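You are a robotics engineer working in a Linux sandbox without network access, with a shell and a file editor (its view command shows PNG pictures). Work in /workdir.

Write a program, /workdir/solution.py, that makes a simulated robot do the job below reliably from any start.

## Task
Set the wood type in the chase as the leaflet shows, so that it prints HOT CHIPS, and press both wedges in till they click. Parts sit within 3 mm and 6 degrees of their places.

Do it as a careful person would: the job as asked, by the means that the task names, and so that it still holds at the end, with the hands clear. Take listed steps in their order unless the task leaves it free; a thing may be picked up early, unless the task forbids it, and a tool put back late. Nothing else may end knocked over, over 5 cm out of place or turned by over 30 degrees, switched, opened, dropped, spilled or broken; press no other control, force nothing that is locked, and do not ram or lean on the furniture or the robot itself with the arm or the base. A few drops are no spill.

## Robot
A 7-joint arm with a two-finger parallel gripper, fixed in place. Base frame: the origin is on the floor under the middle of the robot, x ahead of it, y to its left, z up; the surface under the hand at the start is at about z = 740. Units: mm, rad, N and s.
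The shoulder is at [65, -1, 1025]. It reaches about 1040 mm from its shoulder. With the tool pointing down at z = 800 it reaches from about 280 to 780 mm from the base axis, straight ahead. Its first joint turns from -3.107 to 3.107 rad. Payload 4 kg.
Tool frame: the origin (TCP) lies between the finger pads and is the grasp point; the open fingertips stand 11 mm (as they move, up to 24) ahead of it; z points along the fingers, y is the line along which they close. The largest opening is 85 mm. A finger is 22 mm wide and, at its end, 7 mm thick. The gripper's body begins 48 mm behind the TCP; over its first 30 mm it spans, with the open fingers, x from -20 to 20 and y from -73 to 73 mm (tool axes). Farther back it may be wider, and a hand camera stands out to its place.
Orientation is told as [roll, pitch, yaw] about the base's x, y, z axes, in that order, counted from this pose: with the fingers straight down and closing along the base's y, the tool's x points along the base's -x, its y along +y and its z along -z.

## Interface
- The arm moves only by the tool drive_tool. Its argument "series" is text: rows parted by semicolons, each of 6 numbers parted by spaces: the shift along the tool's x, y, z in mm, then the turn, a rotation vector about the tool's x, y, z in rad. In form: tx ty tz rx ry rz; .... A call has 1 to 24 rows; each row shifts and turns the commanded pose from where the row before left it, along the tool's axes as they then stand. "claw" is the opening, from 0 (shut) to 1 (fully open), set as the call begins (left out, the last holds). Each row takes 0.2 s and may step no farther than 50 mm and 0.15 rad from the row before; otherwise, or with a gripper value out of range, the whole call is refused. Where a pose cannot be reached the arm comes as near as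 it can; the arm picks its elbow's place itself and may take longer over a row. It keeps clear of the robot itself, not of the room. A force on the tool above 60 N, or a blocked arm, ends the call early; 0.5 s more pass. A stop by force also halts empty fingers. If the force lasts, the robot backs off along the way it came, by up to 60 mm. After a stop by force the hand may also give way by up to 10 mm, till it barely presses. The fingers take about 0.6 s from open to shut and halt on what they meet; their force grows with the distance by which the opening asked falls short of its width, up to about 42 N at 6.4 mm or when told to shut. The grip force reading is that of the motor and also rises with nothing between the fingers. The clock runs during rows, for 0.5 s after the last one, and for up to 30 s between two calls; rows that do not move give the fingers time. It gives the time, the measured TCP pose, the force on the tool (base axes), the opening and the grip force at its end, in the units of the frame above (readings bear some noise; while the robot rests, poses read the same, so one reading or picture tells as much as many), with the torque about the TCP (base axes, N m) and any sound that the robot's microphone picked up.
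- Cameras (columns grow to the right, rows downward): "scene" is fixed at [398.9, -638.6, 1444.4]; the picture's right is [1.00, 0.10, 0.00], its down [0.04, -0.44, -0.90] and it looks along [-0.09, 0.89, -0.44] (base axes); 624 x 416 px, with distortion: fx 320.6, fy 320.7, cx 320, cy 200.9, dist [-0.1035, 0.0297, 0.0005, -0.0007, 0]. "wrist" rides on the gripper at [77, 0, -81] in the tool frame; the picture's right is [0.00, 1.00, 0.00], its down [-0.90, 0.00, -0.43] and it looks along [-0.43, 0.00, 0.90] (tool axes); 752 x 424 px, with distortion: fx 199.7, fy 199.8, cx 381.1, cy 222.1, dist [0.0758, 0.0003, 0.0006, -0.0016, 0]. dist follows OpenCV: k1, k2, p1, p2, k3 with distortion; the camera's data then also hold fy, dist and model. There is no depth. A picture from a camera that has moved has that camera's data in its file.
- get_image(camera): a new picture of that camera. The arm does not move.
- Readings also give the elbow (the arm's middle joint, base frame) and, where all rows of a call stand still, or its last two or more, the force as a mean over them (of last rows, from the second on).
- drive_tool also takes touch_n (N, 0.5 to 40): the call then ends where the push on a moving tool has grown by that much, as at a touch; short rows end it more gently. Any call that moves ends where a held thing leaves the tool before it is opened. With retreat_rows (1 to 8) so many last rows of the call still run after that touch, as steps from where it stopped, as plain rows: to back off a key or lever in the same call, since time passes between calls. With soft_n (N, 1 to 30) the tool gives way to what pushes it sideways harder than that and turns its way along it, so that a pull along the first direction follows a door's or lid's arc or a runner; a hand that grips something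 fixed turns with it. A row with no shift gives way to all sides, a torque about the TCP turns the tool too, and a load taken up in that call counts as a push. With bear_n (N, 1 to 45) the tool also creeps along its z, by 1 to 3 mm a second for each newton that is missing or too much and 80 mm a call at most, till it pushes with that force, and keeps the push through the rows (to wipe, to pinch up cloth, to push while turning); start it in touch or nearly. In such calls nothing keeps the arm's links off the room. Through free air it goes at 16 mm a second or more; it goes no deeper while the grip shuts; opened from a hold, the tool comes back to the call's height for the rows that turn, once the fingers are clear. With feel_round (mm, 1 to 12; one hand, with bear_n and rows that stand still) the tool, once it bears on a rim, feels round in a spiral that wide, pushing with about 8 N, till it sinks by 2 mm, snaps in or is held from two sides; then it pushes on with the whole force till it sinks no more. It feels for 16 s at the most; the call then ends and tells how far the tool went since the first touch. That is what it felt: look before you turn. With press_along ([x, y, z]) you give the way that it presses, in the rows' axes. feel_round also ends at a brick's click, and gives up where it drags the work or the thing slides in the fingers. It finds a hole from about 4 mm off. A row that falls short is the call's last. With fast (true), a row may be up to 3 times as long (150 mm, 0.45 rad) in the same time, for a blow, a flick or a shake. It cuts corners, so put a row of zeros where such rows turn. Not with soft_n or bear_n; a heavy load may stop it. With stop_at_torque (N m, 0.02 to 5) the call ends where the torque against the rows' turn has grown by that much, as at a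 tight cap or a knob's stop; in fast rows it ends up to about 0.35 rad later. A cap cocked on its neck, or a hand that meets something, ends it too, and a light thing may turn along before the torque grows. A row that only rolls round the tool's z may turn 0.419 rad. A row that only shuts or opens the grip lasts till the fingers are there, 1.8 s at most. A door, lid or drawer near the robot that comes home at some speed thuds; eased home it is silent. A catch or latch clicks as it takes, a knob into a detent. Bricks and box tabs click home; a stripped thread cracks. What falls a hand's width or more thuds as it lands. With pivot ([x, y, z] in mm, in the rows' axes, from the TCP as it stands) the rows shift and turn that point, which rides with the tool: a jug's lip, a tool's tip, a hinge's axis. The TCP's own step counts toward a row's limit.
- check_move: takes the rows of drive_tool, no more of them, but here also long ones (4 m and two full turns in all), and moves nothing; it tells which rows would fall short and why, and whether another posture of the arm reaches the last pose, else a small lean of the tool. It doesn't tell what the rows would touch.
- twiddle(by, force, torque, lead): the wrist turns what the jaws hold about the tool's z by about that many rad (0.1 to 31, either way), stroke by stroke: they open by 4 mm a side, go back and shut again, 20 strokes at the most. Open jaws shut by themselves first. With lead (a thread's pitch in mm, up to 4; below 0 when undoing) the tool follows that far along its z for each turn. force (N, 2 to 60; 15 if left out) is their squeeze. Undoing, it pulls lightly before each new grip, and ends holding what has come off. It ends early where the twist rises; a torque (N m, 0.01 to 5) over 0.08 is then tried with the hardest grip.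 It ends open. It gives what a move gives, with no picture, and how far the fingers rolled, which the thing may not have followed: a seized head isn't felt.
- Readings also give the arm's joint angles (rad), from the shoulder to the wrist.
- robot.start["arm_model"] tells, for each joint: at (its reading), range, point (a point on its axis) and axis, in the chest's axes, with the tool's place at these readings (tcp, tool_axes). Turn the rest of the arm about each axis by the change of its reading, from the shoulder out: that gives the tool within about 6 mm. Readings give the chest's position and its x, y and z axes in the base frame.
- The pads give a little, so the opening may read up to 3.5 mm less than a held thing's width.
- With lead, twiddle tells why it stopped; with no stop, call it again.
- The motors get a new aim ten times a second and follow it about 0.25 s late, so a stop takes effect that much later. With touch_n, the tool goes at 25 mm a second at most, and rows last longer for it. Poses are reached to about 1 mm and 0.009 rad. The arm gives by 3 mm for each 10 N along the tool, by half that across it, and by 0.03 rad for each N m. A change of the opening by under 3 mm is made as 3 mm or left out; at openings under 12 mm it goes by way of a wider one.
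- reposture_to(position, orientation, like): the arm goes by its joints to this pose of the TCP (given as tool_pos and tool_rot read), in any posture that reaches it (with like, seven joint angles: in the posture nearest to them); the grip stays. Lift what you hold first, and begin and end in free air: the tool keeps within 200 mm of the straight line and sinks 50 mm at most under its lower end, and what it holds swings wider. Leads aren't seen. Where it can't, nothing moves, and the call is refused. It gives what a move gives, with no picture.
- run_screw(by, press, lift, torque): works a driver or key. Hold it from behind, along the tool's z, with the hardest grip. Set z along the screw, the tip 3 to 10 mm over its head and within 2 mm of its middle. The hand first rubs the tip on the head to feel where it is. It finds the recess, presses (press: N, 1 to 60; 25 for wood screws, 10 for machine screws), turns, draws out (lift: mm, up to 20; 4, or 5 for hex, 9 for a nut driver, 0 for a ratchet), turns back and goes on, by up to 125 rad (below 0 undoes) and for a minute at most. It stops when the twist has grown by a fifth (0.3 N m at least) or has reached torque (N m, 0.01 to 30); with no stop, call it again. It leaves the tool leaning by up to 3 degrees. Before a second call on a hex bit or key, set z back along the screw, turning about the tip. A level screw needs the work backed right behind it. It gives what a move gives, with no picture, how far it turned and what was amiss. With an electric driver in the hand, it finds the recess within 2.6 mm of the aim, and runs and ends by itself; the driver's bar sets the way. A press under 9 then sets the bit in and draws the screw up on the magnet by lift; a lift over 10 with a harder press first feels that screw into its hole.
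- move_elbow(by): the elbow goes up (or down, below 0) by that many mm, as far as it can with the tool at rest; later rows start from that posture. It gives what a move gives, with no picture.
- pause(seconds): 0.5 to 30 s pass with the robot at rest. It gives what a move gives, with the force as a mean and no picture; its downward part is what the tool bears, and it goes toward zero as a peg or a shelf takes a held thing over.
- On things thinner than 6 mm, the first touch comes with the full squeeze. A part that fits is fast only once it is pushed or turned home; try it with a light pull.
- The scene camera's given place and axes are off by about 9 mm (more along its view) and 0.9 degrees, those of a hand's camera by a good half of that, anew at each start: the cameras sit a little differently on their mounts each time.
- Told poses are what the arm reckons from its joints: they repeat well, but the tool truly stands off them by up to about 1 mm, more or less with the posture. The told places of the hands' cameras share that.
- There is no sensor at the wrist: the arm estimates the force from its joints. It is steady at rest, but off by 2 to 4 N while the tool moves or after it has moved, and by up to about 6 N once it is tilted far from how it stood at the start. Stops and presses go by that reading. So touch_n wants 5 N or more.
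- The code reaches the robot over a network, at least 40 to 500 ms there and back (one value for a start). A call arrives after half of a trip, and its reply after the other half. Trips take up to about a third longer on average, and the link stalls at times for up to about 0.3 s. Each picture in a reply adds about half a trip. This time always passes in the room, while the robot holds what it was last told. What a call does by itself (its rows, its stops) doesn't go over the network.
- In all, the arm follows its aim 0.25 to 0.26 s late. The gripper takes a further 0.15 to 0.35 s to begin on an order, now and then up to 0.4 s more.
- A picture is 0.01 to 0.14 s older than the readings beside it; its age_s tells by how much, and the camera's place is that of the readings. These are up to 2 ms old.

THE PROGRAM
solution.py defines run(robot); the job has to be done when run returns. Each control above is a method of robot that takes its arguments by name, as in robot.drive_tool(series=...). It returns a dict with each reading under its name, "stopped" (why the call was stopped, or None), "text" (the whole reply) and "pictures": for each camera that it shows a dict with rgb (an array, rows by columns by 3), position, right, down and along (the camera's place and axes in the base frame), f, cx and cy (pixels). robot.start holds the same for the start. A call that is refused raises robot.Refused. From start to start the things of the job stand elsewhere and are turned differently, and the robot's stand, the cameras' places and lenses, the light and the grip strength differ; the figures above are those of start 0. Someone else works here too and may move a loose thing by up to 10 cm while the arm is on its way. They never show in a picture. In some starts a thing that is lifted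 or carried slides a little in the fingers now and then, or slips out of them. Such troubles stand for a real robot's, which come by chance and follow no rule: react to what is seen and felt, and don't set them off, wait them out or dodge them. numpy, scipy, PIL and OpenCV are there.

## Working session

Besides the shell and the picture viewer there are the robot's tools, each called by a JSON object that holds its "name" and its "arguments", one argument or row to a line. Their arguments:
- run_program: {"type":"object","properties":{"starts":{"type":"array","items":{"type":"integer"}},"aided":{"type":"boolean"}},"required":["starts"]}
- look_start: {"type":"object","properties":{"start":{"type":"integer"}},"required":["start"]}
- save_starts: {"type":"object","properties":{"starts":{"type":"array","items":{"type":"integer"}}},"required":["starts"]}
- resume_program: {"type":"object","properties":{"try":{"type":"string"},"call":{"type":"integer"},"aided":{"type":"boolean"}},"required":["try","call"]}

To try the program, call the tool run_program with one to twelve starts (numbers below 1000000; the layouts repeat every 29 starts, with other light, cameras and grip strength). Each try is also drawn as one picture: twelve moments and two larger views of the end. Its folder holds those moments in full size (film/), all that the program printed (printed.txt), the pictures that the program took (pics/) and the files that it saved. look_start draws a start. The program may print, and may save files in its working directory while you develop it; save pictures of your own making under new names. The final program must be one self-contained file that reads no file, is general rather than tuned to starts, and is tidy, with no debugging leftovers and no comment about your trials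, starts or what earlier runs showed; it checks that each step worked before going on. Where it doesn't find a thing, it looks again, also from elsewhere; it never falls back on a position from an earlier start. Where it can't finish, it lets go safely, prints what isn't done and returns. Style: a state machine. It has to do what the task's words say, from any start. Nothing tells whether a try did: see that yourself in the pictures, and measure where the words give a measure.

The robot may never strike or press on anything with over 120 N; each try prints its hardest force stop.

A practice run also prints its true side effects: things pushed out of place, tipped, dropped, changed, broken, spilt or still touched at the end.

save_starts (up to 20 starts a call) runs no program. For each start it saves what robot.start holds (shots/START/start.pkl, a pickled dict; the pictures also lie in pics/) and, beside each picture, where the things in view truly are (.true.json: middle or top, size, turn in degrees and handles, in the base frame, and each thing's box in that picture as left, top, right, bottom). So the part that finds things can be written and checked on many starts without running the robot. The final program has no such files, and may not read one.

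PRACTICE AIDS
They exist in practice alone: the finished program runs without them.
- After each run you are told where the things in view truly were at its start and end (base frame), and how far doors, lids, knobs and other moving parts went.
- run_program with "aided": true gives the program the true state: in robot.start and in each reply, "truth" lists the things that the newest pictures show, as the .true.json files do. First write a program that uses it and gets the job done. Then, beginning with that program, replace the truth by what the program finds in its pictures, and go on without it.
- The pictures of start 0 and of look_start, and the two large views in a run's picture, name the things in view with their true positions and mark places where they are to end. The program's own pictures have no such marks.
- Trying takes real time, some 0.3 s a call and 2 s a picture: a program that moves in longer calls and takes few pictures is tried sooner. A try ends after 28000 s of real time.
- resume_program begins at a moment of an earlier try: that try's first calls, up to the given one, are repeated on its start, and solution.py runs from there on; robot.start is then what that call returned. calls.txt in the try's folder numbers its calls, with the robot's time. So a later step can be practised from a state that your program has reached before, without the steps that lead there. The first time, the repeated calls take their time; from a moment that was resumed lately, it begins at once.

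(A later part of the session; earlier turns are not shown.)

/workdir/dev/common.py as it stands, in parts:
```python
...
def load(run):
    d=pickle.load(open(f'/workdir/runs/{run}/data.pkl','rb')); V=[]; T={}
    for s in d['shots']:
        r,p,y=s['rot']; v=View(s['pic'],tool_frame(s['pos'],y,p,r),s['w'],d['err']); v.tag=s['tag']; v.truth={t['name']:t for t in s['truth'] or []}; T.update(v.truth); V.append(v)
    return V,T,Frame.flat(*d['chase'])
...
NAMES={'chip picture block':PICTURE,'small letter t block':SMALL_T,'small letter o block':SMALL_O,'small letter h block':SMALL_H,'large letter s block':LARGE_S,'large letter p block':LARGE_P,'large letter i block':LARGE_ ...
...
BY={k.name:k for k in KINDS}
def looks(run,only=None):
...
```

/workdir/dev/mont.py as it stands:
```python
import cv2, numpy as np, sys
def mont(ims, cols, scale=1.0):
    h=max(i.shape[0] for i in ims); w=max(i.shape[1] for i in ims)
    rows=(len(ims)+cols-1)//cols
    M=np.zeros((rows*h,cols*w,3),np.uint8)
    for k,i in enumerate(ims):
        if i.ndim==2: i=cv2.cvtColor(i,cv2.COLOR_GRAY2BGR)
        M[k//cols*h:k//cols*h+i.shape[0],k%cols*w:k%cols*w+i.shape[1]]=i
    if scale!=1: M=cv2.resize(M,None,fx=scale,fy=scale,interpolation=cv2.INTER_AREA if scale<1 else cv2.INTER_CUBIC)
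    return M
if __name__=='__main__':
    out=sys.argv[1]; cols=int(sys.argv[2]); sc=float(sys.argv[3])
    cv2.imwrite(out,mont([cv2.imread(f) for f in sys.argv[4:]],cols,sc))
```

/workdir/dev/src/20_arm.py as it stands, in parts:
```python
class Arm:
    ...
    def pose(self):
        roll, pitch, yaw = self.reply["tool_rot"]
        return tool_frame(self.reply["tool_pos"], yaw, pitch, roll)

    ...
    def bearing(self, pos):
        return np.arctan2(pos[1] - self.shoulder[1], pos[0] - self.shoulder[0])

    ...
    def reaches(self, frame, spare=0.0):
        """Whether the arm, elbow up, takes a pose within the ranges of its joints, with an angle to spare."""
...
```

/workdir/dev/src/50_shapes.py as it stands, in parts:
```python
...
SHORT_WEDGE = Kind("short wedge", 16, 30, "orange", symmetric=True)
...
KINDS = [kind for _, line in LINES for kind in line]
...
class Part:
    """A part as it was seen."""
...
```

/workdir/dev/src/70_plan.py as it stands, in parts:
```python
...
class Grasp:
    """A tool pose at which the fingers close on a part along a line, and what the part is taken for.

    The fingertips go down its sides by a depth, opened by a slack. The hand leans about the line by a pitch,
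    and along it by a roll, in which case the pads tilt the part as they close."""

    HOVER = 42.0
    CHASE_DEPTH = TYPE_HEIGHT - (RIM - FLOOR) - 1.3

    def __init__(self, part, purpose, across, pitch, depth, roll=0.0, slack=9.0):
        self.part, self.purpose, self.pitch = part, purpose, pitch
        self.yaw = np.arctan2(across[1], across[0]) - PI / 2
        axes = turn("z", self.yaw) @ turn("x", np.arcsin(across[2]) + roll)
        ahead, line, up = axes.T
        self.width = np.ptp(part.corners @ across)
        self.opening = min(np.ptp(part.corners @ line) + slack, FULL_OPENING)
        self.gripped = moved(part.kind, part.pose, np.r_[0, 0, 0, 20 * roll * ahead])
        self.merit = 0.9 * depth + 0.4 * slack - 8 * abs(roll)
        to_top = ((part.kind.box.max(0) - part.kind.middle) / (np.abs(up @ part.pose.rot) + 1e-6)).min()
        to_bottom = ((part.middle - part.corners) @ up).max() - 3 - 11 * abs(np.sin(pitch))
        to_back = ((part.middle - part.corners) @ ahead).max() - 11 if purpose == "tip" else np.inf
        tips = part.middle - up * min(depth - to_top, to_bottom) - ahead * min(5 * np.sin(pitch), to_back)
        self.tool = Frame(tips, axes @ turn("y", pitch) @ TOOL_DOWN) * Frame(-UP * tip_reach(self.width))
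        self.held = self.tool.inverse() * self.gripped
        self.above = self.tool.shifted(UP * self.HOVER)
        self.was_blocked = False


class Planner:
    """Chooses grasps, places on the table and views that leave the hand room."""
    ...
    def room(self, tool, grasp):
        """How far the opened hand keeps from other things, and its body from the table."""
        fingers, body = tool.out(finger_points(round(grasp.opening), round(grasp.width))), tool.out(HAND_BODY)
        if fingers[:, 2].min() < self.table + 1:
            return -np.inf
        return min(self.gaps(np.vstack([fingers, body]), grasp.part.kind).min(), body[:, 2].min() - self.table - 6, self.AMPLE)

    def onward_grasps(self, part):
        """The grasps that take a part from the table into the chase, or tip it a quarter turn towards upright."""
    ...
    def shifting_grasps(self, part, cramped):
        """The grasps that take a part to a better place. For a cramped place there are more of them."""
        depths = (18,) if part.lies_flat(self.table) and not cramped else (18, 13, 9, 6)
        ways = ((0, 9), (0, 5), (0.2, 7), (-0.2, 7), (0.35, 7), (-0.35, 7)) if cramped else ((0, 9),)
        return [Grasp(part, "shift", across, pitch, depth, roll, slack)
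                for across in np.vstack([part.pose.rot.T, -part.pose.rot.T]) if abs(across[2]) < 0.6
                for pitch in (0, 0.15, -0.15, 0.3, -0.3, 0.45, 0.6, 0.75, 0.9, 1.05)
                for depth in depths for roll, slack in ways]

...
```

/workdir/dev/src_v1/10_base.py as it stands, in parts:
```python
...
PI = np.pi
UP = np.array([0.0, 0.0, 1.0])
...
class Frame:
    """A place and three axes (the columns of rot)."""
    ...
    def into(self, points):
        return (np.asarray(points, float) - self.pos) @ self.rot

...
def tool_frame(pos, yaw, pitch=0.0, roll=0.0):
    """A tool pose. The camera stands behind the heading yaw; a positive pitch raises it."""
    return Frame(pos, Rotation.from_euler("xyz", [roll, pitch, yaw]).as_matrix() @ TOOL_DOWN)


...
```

```bash
cd /workdir/dev; cat > t30.py <<'E'
from common import *
class FA(Arm):
    def __init__(s,sh): s.shoulder=sh; s.aim=tool_frame([0,0,0],-PI/4)
V,T=looks('014_start17',lambda s:s['n']>160); v=V[-1]; c=v.chase
st=pickle.load(open('../shots/17/start.pkl','rb')); sh=np.array(st['arm_model']['point'][0])+st['chest position']; print(sh)
K={BY[n]:Part(BY[n],Frame(p,r),sc) for n,p,r,sc in v.s['known']}; pl={k:K.pop(k) for k in KINDS[:4]}
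p=K[SHORT_WEDGE]; print(p.middle,p.rest,p.pose.rot.round(2), np.degrees(FA(sh).bearing(p.middle)), v.leaflet.into(p.middle))
for n,t in T.items():
    if n not in NAMES: print(n,t)
P=Planner(FA(sh),c,v.leaflet,K,pl,[])
for g in P.onward_grasps(p)+P.shifting_grasps(p,True):
    if P.arm.reaches(g.tool) and P.arm.reaches(g.above): print(g.purpose,round(np.degrees(g.yaw)),g.pitch,round(g.merit,1),round(P.room(g.tool,g),1),round(P.room(g.above,g),1))
E
python3 t30.py | head -60
```

```text
[6.000e+01 1.000e-01 8.965e+02]
[367.1682976  767.31986278 748.7214126 ] other side [[-0.   -0.07  1.  ]
 [ 0.   -1.   -0.07]
 [ 1.   -0.    0.  ]] 68.18054395154533 [-271.76868586   56.65056072    8.        ]
title type leaflet {'name': 'title type leaflet', 'centre': [599.0, 621.0, 873.0], 'size': [420.0, 193.0, 265.0], 'yaw': -41.0, 'tilt': 0, 'foot_top_z': [740.0, 1005.0]}
proof card {'name': 'proof card', 'centre': [779.0, 362.0, 741.0], 'size': [90.0, 70.0, 2.0], 'yaw': -52.0, 'tilt': 0, 'foot_top_z': [740.0, 742.0]}
tube lid {'name': 'tube lid', 'centre': [19.0, 571.0, 748.0], 'size': [52.0, 52.0, 16.0], 'yaw': -45.0, 'tilt': 0, 'foot_top_z': [740.0, 756.0]}
ink tin {'name': 'ink tin', 'centre': [868.0, 444.0, 762.0], 'size': [66.0, 66.0, 44.0], 'yaw': -45.0, 'tilt': 0, 'foot_top_z': [740.0, 784.0]}
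fake chip stack {'name': 'fake chip stack', 'centre': [87.0, 752.0, 758.0], 'size': [39.0, 39.0, 36.0], 'yaw': -45.0, 'tilt': 0, 'foot_top_z': [740.0, 776.0]}
ballast weight {'name': 'ballast weight', 'centre': [34.0, 805.0, 765.0], 'size': [39.0, 39.0, 50.0], 'yaw': -45.0, 'tilt': 0, 'foot_top_z': [740.0, 790.0]}
shift -184 0.45 16.2 -inf 8.0
shift -184 0.45 11.7 -inf 8.0
shift -184 0.45 8.1 -inf 8.0
shift -184 0.45 5.4 -inf 8.0
shift -184 0.6 16.2 -inf 8.0
shift -184 0.6 11.7 -inf 8.0
shift -184 0.6 8.1 -inf 8.0
shift -184 0.6 5.4 -inf 8.0
shift -184 0.75 16.2 -inf 8.0
shift -184 0.75 11.7 -inf 8.0
shift -184 0.75 8.1 -inf 8.0
shift -184 0.75 5.4 -inf 8.0
shift -94 0.45 17.4 -inf -2.5
shift -94 0.45 16.2 -inf 2.6
shift -94 0.45 12.9 -inf -2.5
shift -94 0.45 11.7 -inf 2.9
shift -94 0.45 9.3 -inf -2.0
shift -94 0.45 8.1 -inf 4.0
shift -94 0.45 6.6 -inf -0.9
shift -94 0.45 5.4 -inf 5.1
shift -94 0.6 19.8 -23.9 -11.0
shift -94 0.6 18.2 -23.9 -10.6
shift -94 0.6 17.4 -inf -6.0
shift -94 0.6 17.4 -inf -20.3
shift -94 0.6 16.2 -inf -0.6
shift -94 0.6 16.2 -inf -28.3
shift -94 0.6 15.3 -23.9 -11.0
shift -94 0.6 13.7 -23.9 -10.6
shift -94 0.6 12.9 -inf -6.0
shift -94 0.6 12.9 -inf -20.3
shift -94 0.6 11.7 -inf -0.6
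shift -94 0.6 11.7 -inf -28.3
shift -94 0.6 11.7 -23.9 -11.0
shift -94 0.6 10.1 -23.9 -10.6
shift -94 0.6 9.3 -inf -5.6
shift -94 0.6 9.3 -inf -20.5
shift -94 0.6 8.1 -inf 0.4
shift -94 0.6 8.1 -inf -28.0
shift -94 0.6 9.0 -23.5 -11.0
shift -94 0.6 7.4 -23.5 -10.2
shift -94 0.6 6.6 -inf -3.8
shift -94 0.6 6.6 -inf -21.0
shift -94 0.6 5.4 -inf 1.4
shift -94 0.6 5.4 -inf -28.8
shift -94 0.75 19.8 -23.8 -13.1
shift -94 0.75 18.2 -23.8 -11.5
shift -94 0.75 17.4 -inf -20.5
shift -94 0.75 16.2 -inf -28.1
shift -94 0.75 15.3 -23.8 -13.1
shift -94 0.75 13.7 -23.8 -11.5
```

View /workdir/shots/17/pics/000_scene.png

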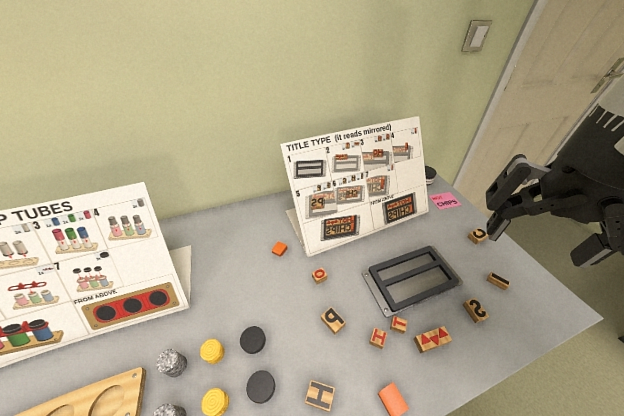

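```bash
cd /workdir/dev; python3 - <<'E'
import re
p='src/70_plan.py'; s=open(p).read()
s=s.replace('''    The fingertips go down its sides by a depth, opened by a slack. The hand leans about the line by a pitch,
    and along it by a roll, in which case the pads tilt the part as they close."""''','''    The fingertips go down its sides by a depth, opened by a slack. The hand leans about the line by a pitch.
    If it also leans along the line by a roll, or is turned off it by a swivel, the pads turn the part as they close."""''')
s=s.replace('''depth, roll=0.0, slack=9.0):
        self.part, self.purpose, self.pitch = part, purpose, pitch
        self.yaw = np.arctan2(across[1], across[0]) - PI / 2
''','''depth, slack=9.0, roll=0.0, swivel=0.0):
        self.part, self.purpose, self.pitch = part, purpose, pitch
        self.yaw = np.arctan2(across[1], across[0]) - PI / 2 + swivel
''')
s=s.replace('''np.r_[0, 0, 0, 20 * roll * ahead])
        self.merit = 0.9 * depth + 0.4 * slack - 8 * abs(roll)''','''np.r_[0, 0, 0, 20 * (roll * ahead + swivel * UP)])
        self.merit = 0.9 * depth + 0.4 * slack - 8 * abs(roll) - 5 * abs(swivel)''')
s=s.replace('''        ways = ((0, 9), (0, 5), (0.2, 7), (-0.2, 7), (0.35, 7), (-0.35, 7)) if cramped else ((0, 9),)
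        return [Grasp(part, "shift", across, pitch, depth, roll, slack)''','''        ways = [(9, 0, 0)]
        if cramped:
            ways += [(5, 0, 0), *((7, sign * roll, sign * swivel) for sign in (1, -1)
                                  for roll, swivel in ((0.2, 0), (0.35, 0), (0, 0.25), (0, 0.45), (0, 0.6)))]
        return [Grasp(part, "shift", across, pitch, depth, *way)''')
s=s.replace("for depth in depths for roll, slack in ways]","for depth in depths for way in ways]")
open(p,'w').write(s)
E
cat > t31.py <<'E'
from common import *
import multiprocessing as mp
class FA(Arm):
    def __init__(s,sh): s.shoulder=sh; s.aim=tool_frame([0,0,0],-PI/4)
def layout(s):
    st=pickle.load(open(f'../shots/{s%29}/start.pkl','rb')); sh=np.array(st['arm_model']['point'][0])+st['chest position']
    T={t['name']:t for cam in('scene','wrist') for t in json.load(open(f'../shots/{s%29}/pics/000_{cam}.true.json'))['things']}
    return sh,T
if __name__=='__main__':
    sh,T=layout(17); print(list(T)); print([t for n,t in T.items() if 'chase' in n])
E
python3 t31.py; python3 t30.py | grep -v inf | awk '$5>-3' | head -40
```

```text
['chip picture block', 'small letter t block', 'small letter o block', 'small letter h block', 'large letter s block', 'large letter p block', 'large letter i block', 'large letter h block', 'large letter c block', 'short wedge', 'long wedge']
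[]
[367.1682976  767.31986278 748.7214126 ] other side [[-0.   -0.07  1.  ]
 [ 1.   -0.    0.  ]] 68.18054395154533 [-271.76868586   56.65056072    8.        ]
proof card {'name': 'proof card', 'centre': [779.0, 362.0, 741.0], 'size': [90.0, 70.0, 2.0], 'yaw': -52.0, 'tilt': 0, 'foot_top_z': [740.0, 742.0]}
tube lid {'name': 'tube lid', 'centre': [19.0, 571.0, 748.0], 'size': [52.0, 52.0, 16.0], 'yaw': -45.0, 'tilt': 0, 'foot_top_z': [740.0, 756.0]}
ink tin {'name': 'ink tin', 'centre': [868.0, 444.0, 762.0], 'size': [66.0, 66.0, 44.0], 'yaw': -45.0, 'tilt': 0, 'foot_top_z': [740.0, 784.0]}
ballast weight {'name': 'ballast weight', 'centre': [34.0, 805.0, 765.0], 'size': [39.0, 39.0, 50.0], 'yaw': -45.0, 'tilt': 0, 'foot_top_z': [740.0, 790.0]}
shift -150 0.6 16.0 3.8 8.0
shift -150 0.6 11.5 3.8 8.0
shift -150 0.6 7.9 3.8 8.0
shift -150 0.6 5.2 3.8 8.0
shift -158 0.75 16.8 8.0 8.0
shift -150 0.75 16.0 6.1 8.0
shift -158 0.75 12.3 8.0 8.0
shift -150 0.75 11.5 6.1 8.0
shift -158 0.75 8.7 8.0 8.0
shift -150 0.75 7.9 6.1 8.0
shift -158 0.75 6.0 8.0 8.0
shift -150 0.75 5.2 6.1 8.0
shift -158 0.9 16.8 8.0 8.0
shift -150 0.9 16.0 8.0 8.0
shift -158 0.9 12.3 8.0 8.0
shift -150 0.9 11.5 8.0 8.0
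shift -158 0.9 8.7 8.0 8.0
shift -150 0.9 7.9 8.0 8.0
shift -158 0.9 6.0 8.0 8.0
shift -150 0.9 5.2 8.0 8.0
shift -158 1.05 16.8 8.0 8.0
shift -150 1.05 16.0 8.0 8.0
shift -158 1.05 12.3 8.0 8.0
shift -150 1.05 11.5 8.0 8.0
shift -158 1.05 8.7 8.0 8.0
shift -150 1.05 7.9 8.0 8.0
shift -158 1.05 6.0 8.0 8.0
shift -150 1.05 5.2 8.0 8.0
shift -128 0.6 16.0 -2.9 -1.2
shift -128 0.6 11.5 -2.9 -1.2
shift -128 0.6 7.9 -2.9 -1.2
shift -128 0.6 5.2 -2.9 -1.1
```

```bash
cd /workdir/dev; grep -n "slack=\|Grasp(" src/*.py | cut -c1-170; ./build.sh hook_log.py 2>&1 | tail -2; cat build.sh; cat b2.py; wc -l ../solution.py
```

```text
src/70_plan.py:71:    def __init__(self, part, purpose, across, pitch, depth, slack=9.0, roll=0.0, swivel=0.0):
src/70_plan.py:119:            return [Grasp(part, "insert", sign * across, 0.0, 14 if part.kind.is_wedge else Grasp.CHASE_DEPTH) for sign in (1, -1)]
src/70_plan.py:121:        return [Grasp(part, "tip", line, pitch, 18) for line in lines for pitch in (0.95, 0.85)]
src/70_plan.py:130:        return [Grasp(part, "shift", across, pitch, depth, *way)
src/90_main.py:438:            self.plan = Grasp(self.placed[kind], "adjust", stand.rot[:, 1], 0.0, Grasp.CHASE_DEPTH, slack=6)
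cat: hook_log.py: No such file or directory
#!/bin/sh
cd /workdir; cat dev/src/*.py $1 > solution.py; python3 -m py_compile solution.py && python3 -m pyflakes solution.py 2>/dev/null; true
import sys,glob,re,numpy as np
for d in sorted(glob.glob(f'/workdir/runs/{sys.argv[1]}*')):
    L=open(d+'/log.txt').read().split('\n'); out=[]; n={}; low=1; rv=''
    for l in L:
        w=l.split()
        if l[:1].isalpha() and w[0].isupper(): n[w[0]]=n.get(w[0],0)+1
        if l.startswith(' plan'):
            m=re.search(r'plan (.*?) (upright|side|other side|end|other end|head) (\w+) pitch (\S+) score (\S+).*room (\S+)',l); low=min(low,float(m[5]))
            if float(m[6])<1.5: out.append(f'{m[1]} {m[3]} room {m[6]}')
        elif l.startswith(('TROUBLE','Trace')) and 'injected' not in l: out.append(l.replace('TROUBLE ','').replace('the arm was stopped on its way (stopped in ','(').replace('; the commanded pose is now the measured one','')[:110])
        elif l.startswith(' found'):
            m=re.search(r'(\[.*?\]) tilt (\d+) yaw \S+ sc (\S+)(?: true (\[.*?\]) tilt (\d+))?',l)
            if not m or float(m[3])<.72 or m[4] and (np.linalg.norm(np.subtract(eval(m[1]),eval(m[4])))>4.5 or abs(int(m[2])-int(m[5]))>8): out.append(l[:120])
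        elif l.startswith(' review'):
            rv=' '.join(re.findall(r'\((-?[\d.]+),',l))
            if not l.endswith('[]'): out.append('R '+rv+l[l.rfind('['):])
    print('==',d.split('/')[-1],{k:n.get(k,0) for k in('SURVEY','PICK','SEARCH','ADJUST','RECOVER')},'low',low,'end',rv); [print('   ',o) for i,o in enumerate(out) if o not in out[:i]]
1553 ../solution.py
```

```bash
cd /workdir; dev/build.sh dev/hook_log.py; wc -l solution.py
```

```text
1629 solution.py
```

{"name": "run_program", "arguments": {
  "starts": [17,21,22,23,24,26],
  "aided": true
}}

```text
start 17: the program ran to its end; ended at 712 s after 374 calls; force stops 0; side effects: none; picture: runs/015_start17/film.png
truly, at the start (base frame, mm): chip picture block middle [299.0, 353.0, 752.0], turned -50.0 degrees; small letter t block middle [300.0, 426.0, 752.0], turned 3.0 degrees; small letter o block middle [338.0, 633.0, 752.0], turned 54.0 degrees; small letter h block middle [256.0, 459.0, 752.0], turned -90.0 degrees; large letter s block middle [403.0, 268.0, 752.0], turned -50.0 degrees; large letter p block middle [251.0, 560.0, 752.0], turned -24.0 degrees; large letter i block middle [507.0, 212.0, 752.0], turned 165.0 degrees; large letter h block middle [116.0, 528.0, 752.0], turned 9.0 degrees; large letter c block middle [646.0, 260.0, 752.0], turned -128.0 degrees; short wedge middle [366.0, 767.0, 748.0], turned 176.0 degrees; long wedge middle [163.0, 405.0, 748.0], turned 142.0 degrees
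truly, at the end (base frame, mm): chip picture block middle [420.0, 473.0, 760.0], turned -45.0 degrees; small letter t block middle [453.0, 440.0, 760.0], turned -45.0 degrees; small letter o block middle [471.0, 422.0, 760.0], turned -45.0 degrees; small letter h block middle [490.0, 403.0, 760.0], turned -45.0 degrees; large letter s block middle [368.0, 451.0, 760.0], turned -45.0 degrees; large letter p block middle [390.0, 429.0, 760.0], turned -46.0 degrees; large letter i block middle [407.0, 412.0, 760.0], turned 135.0 degrees; large letter h block middle [427.0, 392.0, 760.0], turned -45.0 degrees; large letter c block middle [451.0, 368.0, 760.0], turned -45.0 degrees; short wedge middle [506.0, 387.0, 765.0], turned -45.0 degrees; long wedge middle [469.0, 350.0, 765.0], turned -45.0 degrees; title type leaflet middle [599.0, 621.0, 873.0], turned -41.0 degrees; proof card middle [779.0, 362.0, 741.0], turned -52.0 degrees; tube lid middle [81.0, 633.0, 748.0], turned -45.0 degrees; tube lid middle [143.0, 695.0, 748.0], turned -45.0 degrees
INSERT: the small H does not go down into the channel
INSERT: the short wedge does not go down into the channel
The type is set and both wedges have clicked.

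start 21: the program ran to its end; ended at 527 s after 308 calls; force stops 0; side effects: none; picture: runs/015_start21/film.png
truly, at the start (base frame, mm): chip picture block middle [436.0, 618.0, 752.0], turned -12.0 degrees; small letter t block middle [337.0, 422.0, 752.0], turned -108.0 degrees; small letter o block middle [155.0, 551.0, 752.0], turned -32.0 degrees; small letter h block middle [345.0, 645.0, 752.0], turned -63.0 degrees; large letter s block middle [452.0, 288.0, 752.0], turned 151.0 degrees; large letter p block middle [281.0, 713.0, 752.0], turned -155.0 degrees; large letter i block middle [609.0, 380.0, 752.0], turned 154.0 degrees; large letter h block middle [264.0, 640.0, 752.0], turned -150.0 degrees; large letter c block middle [550.0, 229.0, 752.0], turned 79.0 degrees; short wedge middle [365.0, 347.0, 748.0], turned 134.0 degrees; long wedge middle [234.0, 552.0, 748.0], turned 44.0 degrees
truly, at the end (base frame, mm): chip picture block middle [455.0, 508.0, 760.0], turned -45.0 degrees; small letter t block middle [488.0, 475.0, 760.0], turned -45.0 degrees; small letter o block middle [506.0, 457.0, 760.0], turned -45.0 degrees; small letter h block middle [525.0, 437.0, 760.0], turned 135.0 degrees; large letter s block middle [403.0, 486.0, 760.0], turned 135.0 degrees; large letter p block middle [425.0, 464.0, 760.0], turned -45.0 degrees; large letter i block middle [443.0, 446.0, 760.0], turned 135.0 degrees; large letter h block middle [462.0, 427.0, 760.0], turned 135.0 degrees; large letter c block middle [487.0, 402.0, 760.0], turned -45.0 degrees; short wedge middle [541.0, 422.0, 765.0], turned -45.0 degrees; long wedge middle [504.0, 385.0, 765.0], turned -45.0 degrees; title type leaflet middle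 [648.0, 629.0, 873.0], turned -46.0 degrees; proof card middle [815.0, 398.0, 741.0], turned -52.0 degrees; tube lid middle [117.0, 668.0, 748.0], turned -45.0 degrees; tube lid middle [179.0, 730.0, 748.0], turned -45.0 degrees
The type is set and both wedges have clicked.

start 22: the program ran to its end; ended at 528 s after 304 calls; force stops 0; side effects: none; picture: runs/015_start22/film.png
truly, at the start (base frame, mm): chip picture block middle [323.0, 359.0, 752.0], turned 32.0 degrees; small letter t block middle [356.0, 272.0, 752.0], turned 122.0 degrees; small letter o block middle [267.0, 466.0, 752.0], turned 36.0 degrees; small letter h block middle [162.0, 558.0, 752.0], turned 148.0 degrees; large letter s block middle [427.0, 348.0, 752.0], turned -97.0 degrees; large letter p block middle [192.0, 678.0, 752.0], turned -162.0 degrees; large letter i block middle [609.0, 280.0, 752.0], turned -25.0 degrees; large letter h block middle [232.0, 528.0, 752.0], turned -106.0 degrees; large letter c block middle [190.0, 434.0, 752.0], turned -140.0 degrees; short wedge middle [114.0, 631.0, 748.0], turned 59.0 degrees; long wedge middle [401.0, 664.0, 748.0], turned -4.0 degrees
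truly, at the end (base frame, mm): chip picture block middle [384.0, 579.0, 760.0], turned -45.0 degrees; small letter t block middle [418.0, 545.0, 760.0], turned -45.0 degrees; small letter o block middle [436.0, 527.0, 760.0], turned -45.0 degrees; small letter h block middle [455.0, 508.0, 760.0], turned 135.0 degrees; large letter s block middle [333.0, 556.0, 760.0], turned -45.0 degrees; large letter p block middle [354.0, 535.0, 760.0], turned -45.0 degrees; large letter i block middle [372.0, 518.0, 760.0], turned -45.0 degrees; large letter h block middle [391.0, 498.0, 760.0], turned -45.0 degrees; large letter c block middle [416.0, 473.0, 760.0], turned -45.0 degrees; short wedge middle [470.0, 493.0, 765.0], turned -45.0 degrees; long wedge middle [434.0, 456.0, 765.0], turned -45.0 degrees; title type leaflet middle [579.0, 710.0, 873.0], turned -50.0 degrees; proof card middle [744.0, 468.0, 741.0], turned -52.0 degrees; tube lid middle [46.0, 739.0, 748.0], turned -45.0 degrees; tube lid middle [108.0, 801.0, 748.0], turned -45.0 degrees
INSERT: the arm was stopped on its way (stopped in row 4: the held thing left the tool; the commanded pose is now the measured one)
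The type is set and both wedges have clicked.

start 23: the program ran to its end; ended at 439 s after 265 calls; force stops 0; side effects: none; picture: runs/015_start23/film.png
truly, at the start (base frame, mm): chip picture block middle [322.0, 250.0, 752.0], turned 140.0 degrees; small letter t block middle [481.0, 46.0, 752.0], turned -116.0 degrees; small letter o block middle [223.0, 568.0, 752.0], turned 112.0 degrees; small letter h block middle [303.0, 187.0, 752.0], turned -122.0 degrees; large letter s block middle [555.0, 323.0, 752.0], turned -136.0 degrees; large letter p block middle [392.0, 532.0, 752.0], turned -2.0 degrees; large letter i block middle [646.0, 277.0, 752.0], turned 138.0 degrees; large letter h block middle [249.0, 650.0, 752.0], turned -85.0 degrees; large letter c block middle [436.0, 132.0, 752.0], turned -19.0 degrees; short wedge middle [501.0, 204.0, 748.0], turned -70.0 degrees; long wedge middle [110.0, 482.0, 748.0], turned -163.0 degrees; tube lid middle [108.0, 660.0, 748.0], turned -45.0 degrees; tube lid middle [46.0, 598.0, 748.0], turned -45.0 degrees; title type leaflet middle [564.0, 595.0, 873.0], turned -39.0 degrees; fake chip stack middle [51.0, 716.0, 758.0], turned -45.0 degrees; fake chip stack middle [-11.0, 654.0, 758.0], turned -45.0 degrees
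truly, at the end (base frame, mm): chip picture block middle [384.0, 437.0, 760.0], turned -45.0 degrees; small letter t block middle [418.0, 404.0, 760.0], turned -45.0 degrees; small letter o block middle [436.0, 386.0, 760.0], turned 135.0 degrees; small letter h block middle [455.0, 367.0, 760.0], turned -45.0 degrees; large letter s block middle [333.0, 416.0, 760.0], turned 135.0 degrees; large letter p block middle [354.0, 394.0, 760.0], turned -45.0 degrees; large letter i block middle [372.0, 376.0, 760.0], turned 135.0 degrees; large letter h block middle [392.0, 356.0, 760.0], turned -45.0 degrees; large letter c block middle [417.0, 332.0, 760.0], turned -45.0 degrees; short wedge middle [470.0, 351.0, 765.0], turned -45.0 degrees; long wedge middle [434.0, 314.0, 765.0], turned -45.0 degrees; title type leaflet middle [564.0, 595.0, 873.0], turned -39.0 degrees; proof card middle [744.0, 327.0, 741.0], turned -52.0 degrees; tube lid middle [46.0, 598.0, 748.0], turned -45.0 degrees; tube lid middle [108.0, 660.0, 748.0], turned -45.0 degrees
The type is set and both wedges have clicked.

start 24: the program ran to its end; ended at 542 s after 293 calls; force stops 0; side effects: none; picture: runs/015_start24/film.png
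truly, at the start (base frame, mm): chip picture block middle [223.0, 369.0, 752.0], turned -97.0 degrees; small letter t block middle [165.0, 450.0, 752.0], turned -62.0 degrees; small letter o block middle [59.0, 527.0, 752.0], turned 107.0 degrees; small letter h block middle [125.0, 575.0, 752.0], turned -93.0 degrees; large letter s block middle [371.0, 282.0, 752.0], turned 122.0 degrees; large letter p block middle [128.0, 689.0, 752.0], turned -164.0 degrees; large letter i block middle [385.0, 145.0, 752.0], turned -41.0 degrees; large letter h block middle [242.0, 611.0, 752.0], turned 158.0 degrees; large letter c block middle [443.0, 205.0, 752.0], turned -120.0 degrees; short wedge middle [114.0, 414.0, 748.0], turned -160.0 degrees; long wedge middle [294.0, 326.0, 748.0], turned 32.0 degrees; proof card middle [673.0, 398.0, 741.0], turned -52.0 degrees
truly, at the end (base frame, mm): chip picture block middle [314.0, 509.0, 760.0], turned -45.0 degrees; small letter t block middle [347.0, 475.0, 760.0], turned -45.0 degrees; small letter o block middle [365.0, 458.0, 760.0], turned 135.0 degrees; small letter h block middle [384.0, 438.0, 760.0], turned -45.0 degrees; large letter s block middle [262.0, 486.0, 760.0], turned 135.0 degrees; large letter p block middle [283.0, 465.0, 760.0], turned -45.0 degrees; large letter i block middle [301.0, 448.0, 760.0], turned -45.0 degrees; large letter h block middle [320.0, 428.0, 760.0], turned 135.0 degrees; large letter c block middle [346.0, 403.0, 760.0], turned -45.0 degrees; short wedge middle [400.0, 422.0, 765.0], turned -45.0 degrees; long wedge middle [363.0, 385.0, 765.0], turned -45.0 degrees; title type leaflet middle [482.0, 649.0, 873.0], turned -39.0 degrees; proof card middle [673.0, 398.0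, 741.0], turned -52.0 degrees; tube lid middle [-25.0, 668.0, 748.0], turned -45.0 degrees; tube lid middle [37.0, 730.0, 748.0], turned -45.0 degrees
The type is set and both wedges have clicked.

start 26: the program ran to its end; ended at 856 s after 372 calls; force stops 0; side effects: none; picture: runs/015_start26/film.png
truly, at the start (base frame, mm): chip picture block middle [256.0, 326.0, 752.0], turned 136.0 degrees; small letter t block middle [311.0, 357.0, 752.0], turned -84.0 degrees; small letter o block middle [113.0, 511.0, 752.0], turned 1.0 degrees; small letter h block middle [331.0, 629.0, 752.0], turned -69.0 degrees; large letter s block middle [407.0, 213.0, 752.0], turned 34.0 degrees; large letter p block middle [112.0, 627.0, 752.0], turned -166.0 degrees; large letter i block middle [488.0, 201.0, 752.0], turned -70.0 degrees; large letter h block middle [447.0, 542.0, 752.0], turned 76.0 degrees; large letter c block middle [574.0, 384.0, 752.0], turned 139.0 degrees; short wedge middle [346.0, 314.0, 748.0], turned 27.0 degrees; long wedge middle [478.0, 298.0, 748.0], turned 110.0 degrees
truly, at the end (base frame, mm): chip picture block middle [384.0, 509.0, 760.0], turned -45.0 degrees; small letter t block middle [418.0, 474.0, 760.0], turned -45.0 degrees; small letter o block middle [436.0, 457.0, 760.0], turned -45.0 degrees; small letter h block middle [455.0, 438.0, 760.0], turned -45.0 degrees; large letter s block middle [333.0, 486.0, 760.0], turned -45.0 degrees; large letter p block middle [354.0, 465.0, 760.0], turned -45.0 degrees; large letter i block middle [372.0, 448.0, 760.0], turned -45.0 degrees; large letter h block middle [391.0, 429.0, 760.0], turned 135.0 degrees; large letter c block middle [416.0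, 403.0, 760.0], turned -45.0 degrees; short wedge middle [470.0, 422.0, 765.0], turned -45.0 degrees; long wedge middle [434.0, 385.0, 765.0], turned -45.0 degrees; title type leaflet middle [539.0, 694.0, 873.0], turned -36.0 degrees; proof card middle [744.0, 398.0, 741.0], turned -52.0 degrees; tube lid middle [46.0, 668.0, 748.0], turned -45.0 degrees; tube lid middle [108.0, 730.0, 748.0], turned -45.0 degrees
PICK: the small O is not in the grip as it should be
INSERT: the arm was stopped on its way (stopped in row 16: the held thing left the tool; the commanded pose is now the measured one)
The type is set and both wedges have clicked.
```

```bash
cd /workdir; python3 dev/b2.py 015; grep -n -B14 -A3 "TROUBLE" runs/015_start17/log.txt | cut -c1-200
```

```text
== 015_start17 {'SURVEY': 1, 'PICK': 19, 'SEARCH': 3, 'ADJUST': 2, 'RECOVER': 2} low 0.83 end 0.1 -0.3 -0.4 -0.6 -1.3 -0.4 -0.7 -1.0 -1.0 -1.1 -1.2
    the small H does not go down into the channel
    the short wedge does not go down into the channel
== 015_start21 {'SURVEY': 1, 'PICK': 17, 'SEARCH': 0, 'ADJUST': 1, 'RECOVER': 0} low 0.86 end -0.4 -0.8 -1.0 -0.2 -0.8 -0.7 -1.2 -0.0 -0.4 -0.4 -0.9
== 015_start22 {'SURVEY': 1, 'PICK': 16, 'SEARCH': 1, 'ADJUST': 0, 'RECOVER': 1} low 0.83 end -0.1 0.8 0.5 0.1 -0.3 -0.0 -0.5 -0.1 -0.3 -0.0 -0.3
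    (row 4: the held thing left the tool)
== 015_start23 {'SURVEY': 1, 'PICK': 14, 'SEARCH': 0, 'ADJUST': 1, 'RECOVER': 0} low 0.88 end -0.3 0.1 0.0 -0.2 -0.6 -0.5 -1.1 -0.2 0.2 0.3 -0.6
== 015_start24 {'SURVEY': 1, 'PICK': 16, 'SEARCH': 0, 'ADJUST': 1, 'RECOVER': 0} low 0.9 end -0.4 -0.5 -0.8 -0.4 -0.7 -0.3 -0.7 -1.2 -1.3 -0.2 -0.6
== 015_start26 {'SURVEY': 1, 'PICK': 20, 'SEARCH': 4, 'ADJUST': 1, 'RECOVER': 2} low 0.86 end -0.4 0.7 0.5 0.3 -0.6 -0.3 -0.9 -1.2 -1.4 -0.1 -0.6
    the small O is not in the grip as it should be
    (row 16: the held thing left the tool)
131-  113 t208 rows8 cl0.6 at[-154.4,-96.2,78.6] miss[-180.5,-126.3,-9.6] rpy[0.0,0.3,135.0] F[-0.9,1.1,0.2] w50.8 j[1.1,-2.0]   
132- plan small H upright insert pitch 0.0 score 0.85 [-153.7  -95.6   11.4] room 8.0
133-PICK small H
134-  115 t212 rows2 cl0.46 at[-153.6,-95.9,66.7] miss[0.3,-0.1,-12.5] rpy[0.1,0.3,135.2] F[-1.7,0.3,0.9] w38.8 j[1.1,-2.0]  T[-153.5,-97.1,11.1]/0  
135-  116 t214 rows6 to10 at[-153.3,-96.0,36.4] miss[0.4,-0.4,-30.9] rpy[0.1,0.3,135.2] F[-0.1,-0.6,-0.3] w38.8 j[1.0,-2.0]  T[-153.5,-97.1,11.1]/0  
136-  117 t216 rows1 cl0 at[-153.5,-96.0,36.8] miss[0.2,-0.4,-0.6] rpy[0.1,0.3,135.2] F[0.0,-0.4,-0.1] w30.0 j[1.0,-2.0]  T[-152.8,-96.4,11.1]/0  
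137-INSERT small H
138-  118 t217 rows2  at[-154.2,-96.0,86.4] miss[-0.5,-0.4,49.0] rpy[0.1,0.1,135.2] F[0.2,0.2,-2.6] w30.0 j[1.1,-2.0]  T[0.4,-0.7,-0.9]/0  
139-  119 t220 rows10  at[58.2,24.7,88.5] miss[212.0,120.4,1.7] rpy[-11.3,0.2,179.9] F[-1.2,1.6,-0.4] w30.0 j[0.9,-0.9]  T[0.8,0.6,-0.5]/12  
140-  120 t221 rows1  at[58.1,24.3,74.8] miss[0.1,-0.4,-14.2] rpy[-11.5,0.4,179.9] F[-0.8,2.9,0.2] w30.0 j[0.9,-0.9]  T[1.5,0.2,-0.8]/12  
141- slide 0.1 -1.6
142-  122 t223 rows5 to10 at[58.2,24.9,55.1] miss[0.2,0.2,-19.9] rpy[-11.4,0.5,-180.0] F[0.2,2.8,-0.7] w30.0 j[0.8,-0.8]  T[0.5,0.4,-0.1]/12  
143-  123 t224 rows4  at[57.0,30.6,56.4] miss[-0.8,5.9,0.5] rpy[-0.1,0.3,-179.9] F[-2.6,0.2,2.6] w30.0 j[1.1,-1.0]  T[1.1,0.4,0.1]/0  
144-  124 t226 rows3 to15 at[57.1,30.8,56.3] miss[-0.8,1.5,2.7] rpy[-0.3,0.3,-179.9] F[-2.7,-4.1,12.9] w30.0 j[1.1,-1.0]  T[1.0,0.1,-0.8]/1  
145:TROUBLE the small H does not go down into the channel
146-RECOVER small H
147-  125 t228 rows1 se1 at[57.2,31.2,56.4] miss[-0.6,1.1,9.8] rpy[-0.4,0.3,-179.9] F[-2.5,-3.0,12.3] w30.0 j[1.1,-1.0]  T[0.9,-0.4,-0.9]/1  
148-  126 t229 rows3  at[57.7,30.9,86.5] miss[-0.2,0.8,39.9] rpy[0.0,0.5,-180.0] F[-1.6,2.1,-3.3] w30.0 j[1.2,-1.1]  T[0.4,0.1,-1.0]/0  
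--
237-  195 t381 rows3 cl0.46 at[-29.5,-138.5,73.4] miss[0.7,1.8,-12.9] rpy[0.1,-0.2,-171.8] F[-1.0,2.0,-0.7] w38.8 j[0.7,-1.3]  T[-30.4,-139.4,16.1]/0  
238-  196 t383 rows6 to10 at[-30.0,-139.0,43.5] miss[-0.4,-0.7,-30.3] rpy[0.1,-0.2,-171.8] F[0.7,0.7,-1.3] w38.8 j[0.6,-1.2]  T[-30.4,-139.4,16.1]/0  
239-  197 t384 rows1 cl0 at[-29.8,-137.8,43.8] miss[-0.1,0.4,-0.3] rpy[0.1,-0.2,-171.8] F[0.3,1.3,-0.5] w30.0 j[0.6,-1.2]  T[-30.4,-138.0,16.1]/0  
240-INSERT short wedge
241-  198 t385 rows2  at[-29.6,-138.6,94.5] miss[0.1,-0.4,50.4] rpy[0.0,-0.1,-171.8] F[-1.9,1.9,-0.7] w30.0 j[0.7,-1.3]  T[-0.9,0.6,-1.6]/0  
242-  199 t388 rows7  at[76.3,30.0,92.7] miss[106.0,168.3,-1.3] rpy[0.1,-0.2,179.8] F[-1.3,0.4,0.8] w30.0 j[1.1,-1.3]  T[-0.8,0.4,-0.8]/0  
243-  200 t388 rows1  at[75.2,29.5,81.0] miss[-0.3,-0.6,-12.6] rpy[0.1,-0.3,179.8] F[-0.3,1.1,1.3] w30.0 j[1.1,-1.2]  T[-0.3,0.1,-1.1]/0  
244- slide -0.4 1.3
245-  202 t392 rows11 to12 at[75.9,30.0,63.4] miss[0.7,-0.1,-18.3] rpy[-0.2,-0.3,179.8] F[0.1,1.0,0.6] w30.0 j[1.0,-1.2]  T[-0.7,-0.4,-1.5]/0 stopped in row 11: the force on the tool changed by as muc
246-  203 t393 rows2  at[75.6,30.0,94.1] miss[-0.3,-0.0,30.7] rpy[0.1,-0.4,180.0] F[-0.6,3.4,-0.9] w30.0 j[1.1,-1.3]  T[-1.0,0.4,-1.2]/0  
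247-  204 t394 rows1  at[76.5,29.8,94.4] miss[0.9,-0.2,0.3] rpy[0.2,-0.1,179.8] F[0.1,3.2,-1.1] w30.0 j[1.1,-1.3]  T[-0.7,0.7,-0.5]/0  
248-  205 t395 rows1  at[76.0,29.9,81.2] miss[-0.5,-0.1,-12.9] rpy[0.3,0.0,180.0] F[0.1,2.5,-0.9] w30.0 j[1.1,-1.3]  T[-0.2,0.6,-1.3]/0  
249- slide 0.4 1.7
250-  207 t399 rows11 to18 at[75.9,29.7,63.7] miss[-0.3,-0.4,-17.9] rpy[-0.5,-0.3,179.8] F[0.1,2.8,1.6] w30.0 j[1.0,-1.2]  T[-0.4,0.4,-0.8]/1 stopped in row 11: the force on the tool changed by as muc
251:TROUBLE the short wedge does not go down into the channel
252-RECOVER short wedge
253-  208 t401 rows1 se1 at[76.0,29.8,63.7] miss[0.1,0.1,0.0] rpy[-0.4,-0.3,179.8] F[-0.4,2.6,0.4] w30.0 j[1.0,-1.2]  T[-0.4,0.4,-0.8]/1  
254-  209 t402 rows3  at[75.7,30.0,93.7] miss[-0.2,0.4,30.0] rpy[-0.2,-0.3,179.9] F[-0.1,2.7,-0.9] w30.0 j[1.1,-1.3]  T[-1.6,0.2,-0.8]/0  
```

```bash
cd /workdir; sed -n '255,300p' runs/015_start17/log.txt | cut -c1-190 | grep -v "^  [0-9]* t.*cl1 "; grep -n " chase \| set \| review" runs/015_start17/log.txt; sed -n '/^--- 202/,/^--- 203/p' runs/015_start17/texts.txt | cut -c1-400
```

```text
SET_DOWN short wedge
  210 t404 rows8  at[-30.1,-139.7,94.2] miss[-105.8,-169.7,0.5] rpy[0.1,-0.1,-171.7] F[-0.9,1.5,-2.0] w30.0 j[0.7,-1.3]  T[-0.4,0.3,-1.3]/0  
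  211 t405 rows1  at[-30.6,-140.2,83.8] miss[-0.5,-0.3,-10.2] rpy[0.1,-0.1,-171.7] F[-0.0,1.3,0.1] w30.0 j[0.7,-1.3]  T[-0.7,0.0,-0.9]/0  
  212 t408 rows7 to8 at[-30.5,-139.9,48.7] miss[-0.3,0.1,-35.1] rpy[0.1,-0.1,-171.7] F[-1.0,1.8,0.6] w30.0 j[0.6,-1.2]  T[-0.7,-0.2,-0.8]/0  
  213 t410 rows9 to6 at[-30.5,-140.1,43.9] miss[-0.4,-0.1,-5.9] rpy[0.1,-0.1,-171.7] F[0.7,1.6,1.4] w30.0 j[0.6,-1.2]  T[-0.7,-0.0,-1.0]/0 stopped in row 9: the force on the tool changed by 
  214 t412 rows1 se1 at[-30.5,-139.9,43.9] miss[-0.0,0.1,0.0] rpy[0.1,-0.1,-171.7] F[0.6,1.6,1.4] w30.0 j[0.6,-1.2]  T[-0.7,-0.2,-1.0]/0  
  215 t413 rows1 cl0.46 at[-30.6,-139.9,44.0] miss[-0.1,0.2,0.1] rpy[0.1,-0.1,-171.2] F[0.3,1.7,0.7] w38.8 j[0.6,-1.2]  T[-0.7,-0.2,-1.1]/0  
  216 t414 rows3  at[-29.6,-139.5,86.3] miss[0.8,0.6,42.4] rpy[0.0,-0.1,-171.2] F[-0.2,2.1,-2.2] w38.8 j[0.7,-1.3]  T[-31.1,-140.2,16.1]/0  
SEARCH short wedge
 found short wedge upright [-31,-139,16] tilt 1 yaw 8 sc 1.00 true [-31,-140,16] tilt 0 yaw 9 ->CHOOSE
 cpu 16.1
CHOOSE short wedge
REVIEW short wedge
 review [(0.6, 0.91), (0.2, 0.85), (0.3, 0.8), (-0.2, 0.82)] []
CHOOSE short wedge
LOCATE short wedge
  226 t457 rows13 cl0.6 at[-31.1,-139.0,86.0] miss[-31.2,-94.0,-38.9] rpy[-0.3,-0.1,-171.6] F[-1.3,1.8,-1.0] w51.2 j[0.7,-1.3]   
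 plan short wedge upright insert pitch 0.0 score 0.99 [ -30.5 -138.4   17. ] room 8.0
PICK short wedge
  228 t460 rows3 cl0.46 at[-30.4,-139.1,74.1] miss[0.7,-0.4,-12.0] rpy[-0.2,-0.1,-171.6] F[-0.1,3.1,2.0] w39.2 j[0.7,-1.3]  T[-31.1,-140.2,16.1]/0  
  229 t462 rows7 to10 at[-30.4,-139.2,43.8] miss[0.0,-0.7,-30.3] rpy[-0.2,-0.1,-171.6] F[-0.9,3.2,-0.8] w39.2 j[0.6,-1.3]  T[-31.1,-140.2,16.1]/0  
  230 t464 rows1 cl0 at[-30.3,-139.0,44.4] miss[0.2,-0.6,0.3] rpy[-0.2,-0.1,-171.6] F[-1.2,3.5,-0.4] w30.0 j[0.6,-1.3]  T[-31.1,-138.7,16.1]/1  
INSERT short wedge
  231 t465 rows3  at[-30.7,-138.9,95.2] miss[-0.2,-0.5,51.1] rpy[-0.2,-0.1,-171.5] F[-0.1,3.3,-2.6] w30.0 j[0.7,-1.3]  T[-0.3,0.1,-0.7]/1  
  232 t467 rows7  at[75.8,30.3,93.7] miss[106.3,168.8,-0.9] rpy[0.0,0.1,-179.8] F[0.8,1.6,-1.3] w30.0 j[1.1,-1.3]  T[-1.0,0.7,-1.2]/0  
  233 t468 rows1  at[75.1,29.7,82.3] miss[-0.4,-0.4,-12.0] rpy[0.0,0.1,-179.7] F[0.8,0.6,-0.4] w30.0 j[1.1,-1.3]  T[-0.9,0.6,-0.8]/0  
 slide -0.3 0.5
  235 t471 rows11 to12 at[75.2,28.7,53.3] miss[-0.1,-1.3,-29.1] rpy[0.3,0.1,-179.8] F[-0.3,-3.4,4.3] w30.0 j[1.0,-1.3]  T[-0.8,0.3,-0.8]/0  
  236 t473 rows1 cl0.41 at[75.2,28.7,53.4] miss[-0.5,-1.3,2.0] rpy[0.3,0.1,-179.8] F[-0.5,1.1,-0.9] w34.9 j[1.0,-1.3]  T[-0.8,0.3,-0.9]/0  
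  237 t475 rows3  at[75.1,29.3,93.4] miss[-0.6,-0.7,42.0] rpy[-0.2,-0.2,-179.8] F[-0.5,0.6,-1.4] w34.9 j[1.1,-1.3]  T[74.1,28.9,25.1]/0  
CHECK short wedge
 set [-0.5 -0.   0. ] 0.2 1.0
CHOOSE short wedge
PRESS short wedge
  239 t477 rows1 cl0 at[74.3,30.0,94.3] miss[-1.3,0.1,0.9] rpy[-0.2,-0.2,-179.8] F[-0.1,-0.1,-1.2] w0.0 j[1.1,-1.3]  T[74.1,28.9,25.1]/0  
  240 t478 rows5 to10 at[74.6,29.8,70.7] miss[-0.3,-0.3,-23.9] rpy[0.0,0.1,179.8] F[-1.5,-0.1,0.8] w0.0 j[1.0,-1.3]  T[74.1,28.9,25.1]/0  
  241 t481 rows10 to35 at[74.6,30.5,64.9] miss[-0.4,0.4,-6.8] rpy[-0.2,0.0,179.8] F[-1.6,-4.0,19.1] w0.0 j[1.0,-1.3]  T[74.1,28.9,24.1]/1  {'heard': 'snap'}
  242 t483 rows5  at[74.5,30.0,97.2] miss[-0.5,-0.1,44.5] rpy[-0.1,0.1,179.8] F[-0.7,2.8,-1.7] w0.0 j[1.1,-1.3]  T[74.1,28.9,24.1]/0  
CHOOSE short wedge
LOCATE large S
  243 t486 rows6 cl0.79 at[84.7,-126.9,77.7] miss[9.8,-157.0,-19.1] rpy[0.2,0.1,175.7] F[-0.5,2.5,1.3] w67.2 j[0.7,-1.2]   
15: chase [433.16 419.03 740.86] -45.03 [-5.1  -1.65 -8.82 -0.1   1.08 -0.34]
58: set [ 0.  -0.2  0. ] 0.1 0.89
79: set [-0.1 -0.2  0. ] -0.3 0.83
128: set [0.3 0.  0. ] 0.2 0.81
167: review [(0.5, 0.91), (0.2, 0.84), (0.2, 0.81)] []
188: set [-0.   0.1  0. ] -0.1 0.78
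192: review [(0.4, 0.91), (0.1, 0.86), (0.3, 0.82), (-0.1, 0.82)] []
273: review [(0.6, 0.91), (0.2, 0.85), (0.3, 0.8), (-0.2, 0.82)] []
291: set [-0.5 -0.   0. ] 0.2 1.0
318: set [ 0.4 -0.1  0. ] 0.4 0.9
339: set [1.  0.2 0. ] -0.6 0.75
360: set [1.6 0.1 0. ] -0.0 0.68
370: set [ 0.6 -0.3  0. ] 0.3 0.63
391: set [1.4 0.3 0. ] -0.1 0.71
401: set [0.2 0.1 0. ] -0.1 0.74
422: set [-1.1  0.1  0. ] 0.0 0.85
426: review [(0.3, 0.91), (-0.1, 0.85), (-0.1, 0.81), (-0.2, 0.83), (-0.8, 1.0), (-0.2, 0.96), (-0.6, 0.91), (-0.6, 0.93), (-0.8, 0.83), (-1.3, 0.83)] []
463: set [-0.6 -0.1  0. ] -0.5 1.0
473: review [(0.1, 0.91), (-0.3, 0.85), (-0.4, 0.81), (-0.6, 0.83), (-1.3, 1.0), (-0.4, 0.97), (-0.7, 0.9), (-1.0, 0.86), (-1.0, 0.81), (-1.1, 0.85), (-1.2, 1.0)] []
--- 202
clock: 392.0
tool_pos: [508.0, 386.5, 804.3]
tool_rot: [-0.003, -0.005, 2.353]
force: [0.8, 0.6, 0.6]
wrist_torque: [-0.12, 0.15, -0.1]
grip_width: 30.0
finger_force: 36.9
joint angles: [0.911, 0.918, 0.405, 1.271, -0.38, 1.026, -1.241]
elbow: [271.0, 262.0, 1278.0]
joints allow a turn about the tool's z of: [2.094, -5.061]
chest position: [-0.0, 0.1, 1024.9]
chest axes: [[1.0, 0.0, 0.0], [0.0, 1.0, 0.0], [0.0, 0.0, 1.0]]
stopped in row 11: the force on the tool changed by as much as was asked; the commanded pose now lies on the row's line, as far along as the tool got
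--- 203
```

```bash
cd /workdir; grep -n -B12 -A12 "TROUBLE the small O" runs/015_start26/log.txt | cut -c1-200
```

```text
81-CHECK small T
82- set [ 0.9 -0.   0. ] -1.0 0.84
83-CHOOSE small T
84-LOCATE small O
85-  75 t158 rows10 cl0.6 at[-241.9,-160.4,79.2] miss[-241.5,-190.5,-9.0] rpy[-0.1,0.1,44.5] F[1.4,-2.1,1.7] w50.7 j[0.9,1.3]   
86- plan small O upright insert pitch 0.0 score 0.87 [-241.3 -160.1   11.4] room 8.0
87-PICK small O
88-  77 t161 rows2 cl0.46 at[-241.6,-160.4,67.1] miss[0.1,-0.3,-12.2] rpy[-0.1,0.1,46.0] F[0.0,0.4,0.6] w38.6 j[0.9,1.3]  T[-174.3,-191.9,11.1]/0  
89-  78 t163 rows6 to10 at[-241.6,-160.0,37.1] miss[-0.3,0.2,-30.2] rpy[-0.2,0.2,46.0] F[1.2,-1.2,-0.4] w38.6 j[0.8,1.3]  T[-174.3,-191.9,11.1]/0  
90-  79 t165 rows1 cl0 at[-241.2,-160.2,37.1] miss[0.1,-0.0,-0.3] rpy[-0.1,0.2,46.0] F[1.1,-1.4,-0.6] w0.0 j[0.8,1.3]  T[-174.3,-191.9,11.1]/0  
91-  80 t167 rows1 cl0.46 at[-241.2,-160.2,37.1] miss[0.1,-0.0,-0.3] rpy[-0.1,0.2,46.0] F[1.1,-1.3,-0.4] w38.6 j[0.8,1.3]  T[66.9,-31.6,-0.3]/0  
92-  81 t168 rows3  at[-241.4,-160.2,79.4] miss[-0.1,-0.1,42.0] rpy[-0.1,0.2,45.9] F[2.1,0.2,-0.8] w38.6 j[0.9,1.3]  T[-174.3,-191.9,11.1]/0  
93:TROUBLE the small O is not in the grip as it should be
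94-RECOVER small O
95-  82 t170 rows1  at[-241.4,-160.3,79.3] miss[-0.0,-0.2,-0.1] rpy[-0.1,0.2,46.0] F[2.1,0.3,-0.9] w38.6 j[0.9,1.3]  T[-174.3,-191.9,11.1]/0  
96-CHOOSE small O
97-REVIEW small O
98-  83 t175 rows19 cl1 at[0.1,-44.5,125.2] miss[241.5,115.7,45.9] rpy[0.0,-0.1,-89.9] F[0.8,0.2,-1.3] w85.0 j[1.0,-0.1]   
99- review [(-0.3, 0.87), (0.9, 0.86)] []
100-CHOOSE small O
101-LOCATE small O
102-  85 t180 rows9 cl0.6 at[-241.6,-159.8,79.1] miss[-241.6,-114.9,-45.9] rpy[0.2,0.0,-134.2] F[-0.1,0.9,1.1] w51.1 j[0.9,-1.3]   
103-  87 t184 rows4 cl0.6 at[-174.8,-191.6,79.9] miss[66.6,-31.5,0.6] rpy[-0.2,0.1,-124.1] F[1.2,1.2,0.2] w51.1 j[0.7,-1.1]   
104- plan small O upright insert pitch 0.0 score 0.86 [-175.  -190.9   11.4] room 8.0
105-PICK small O
```

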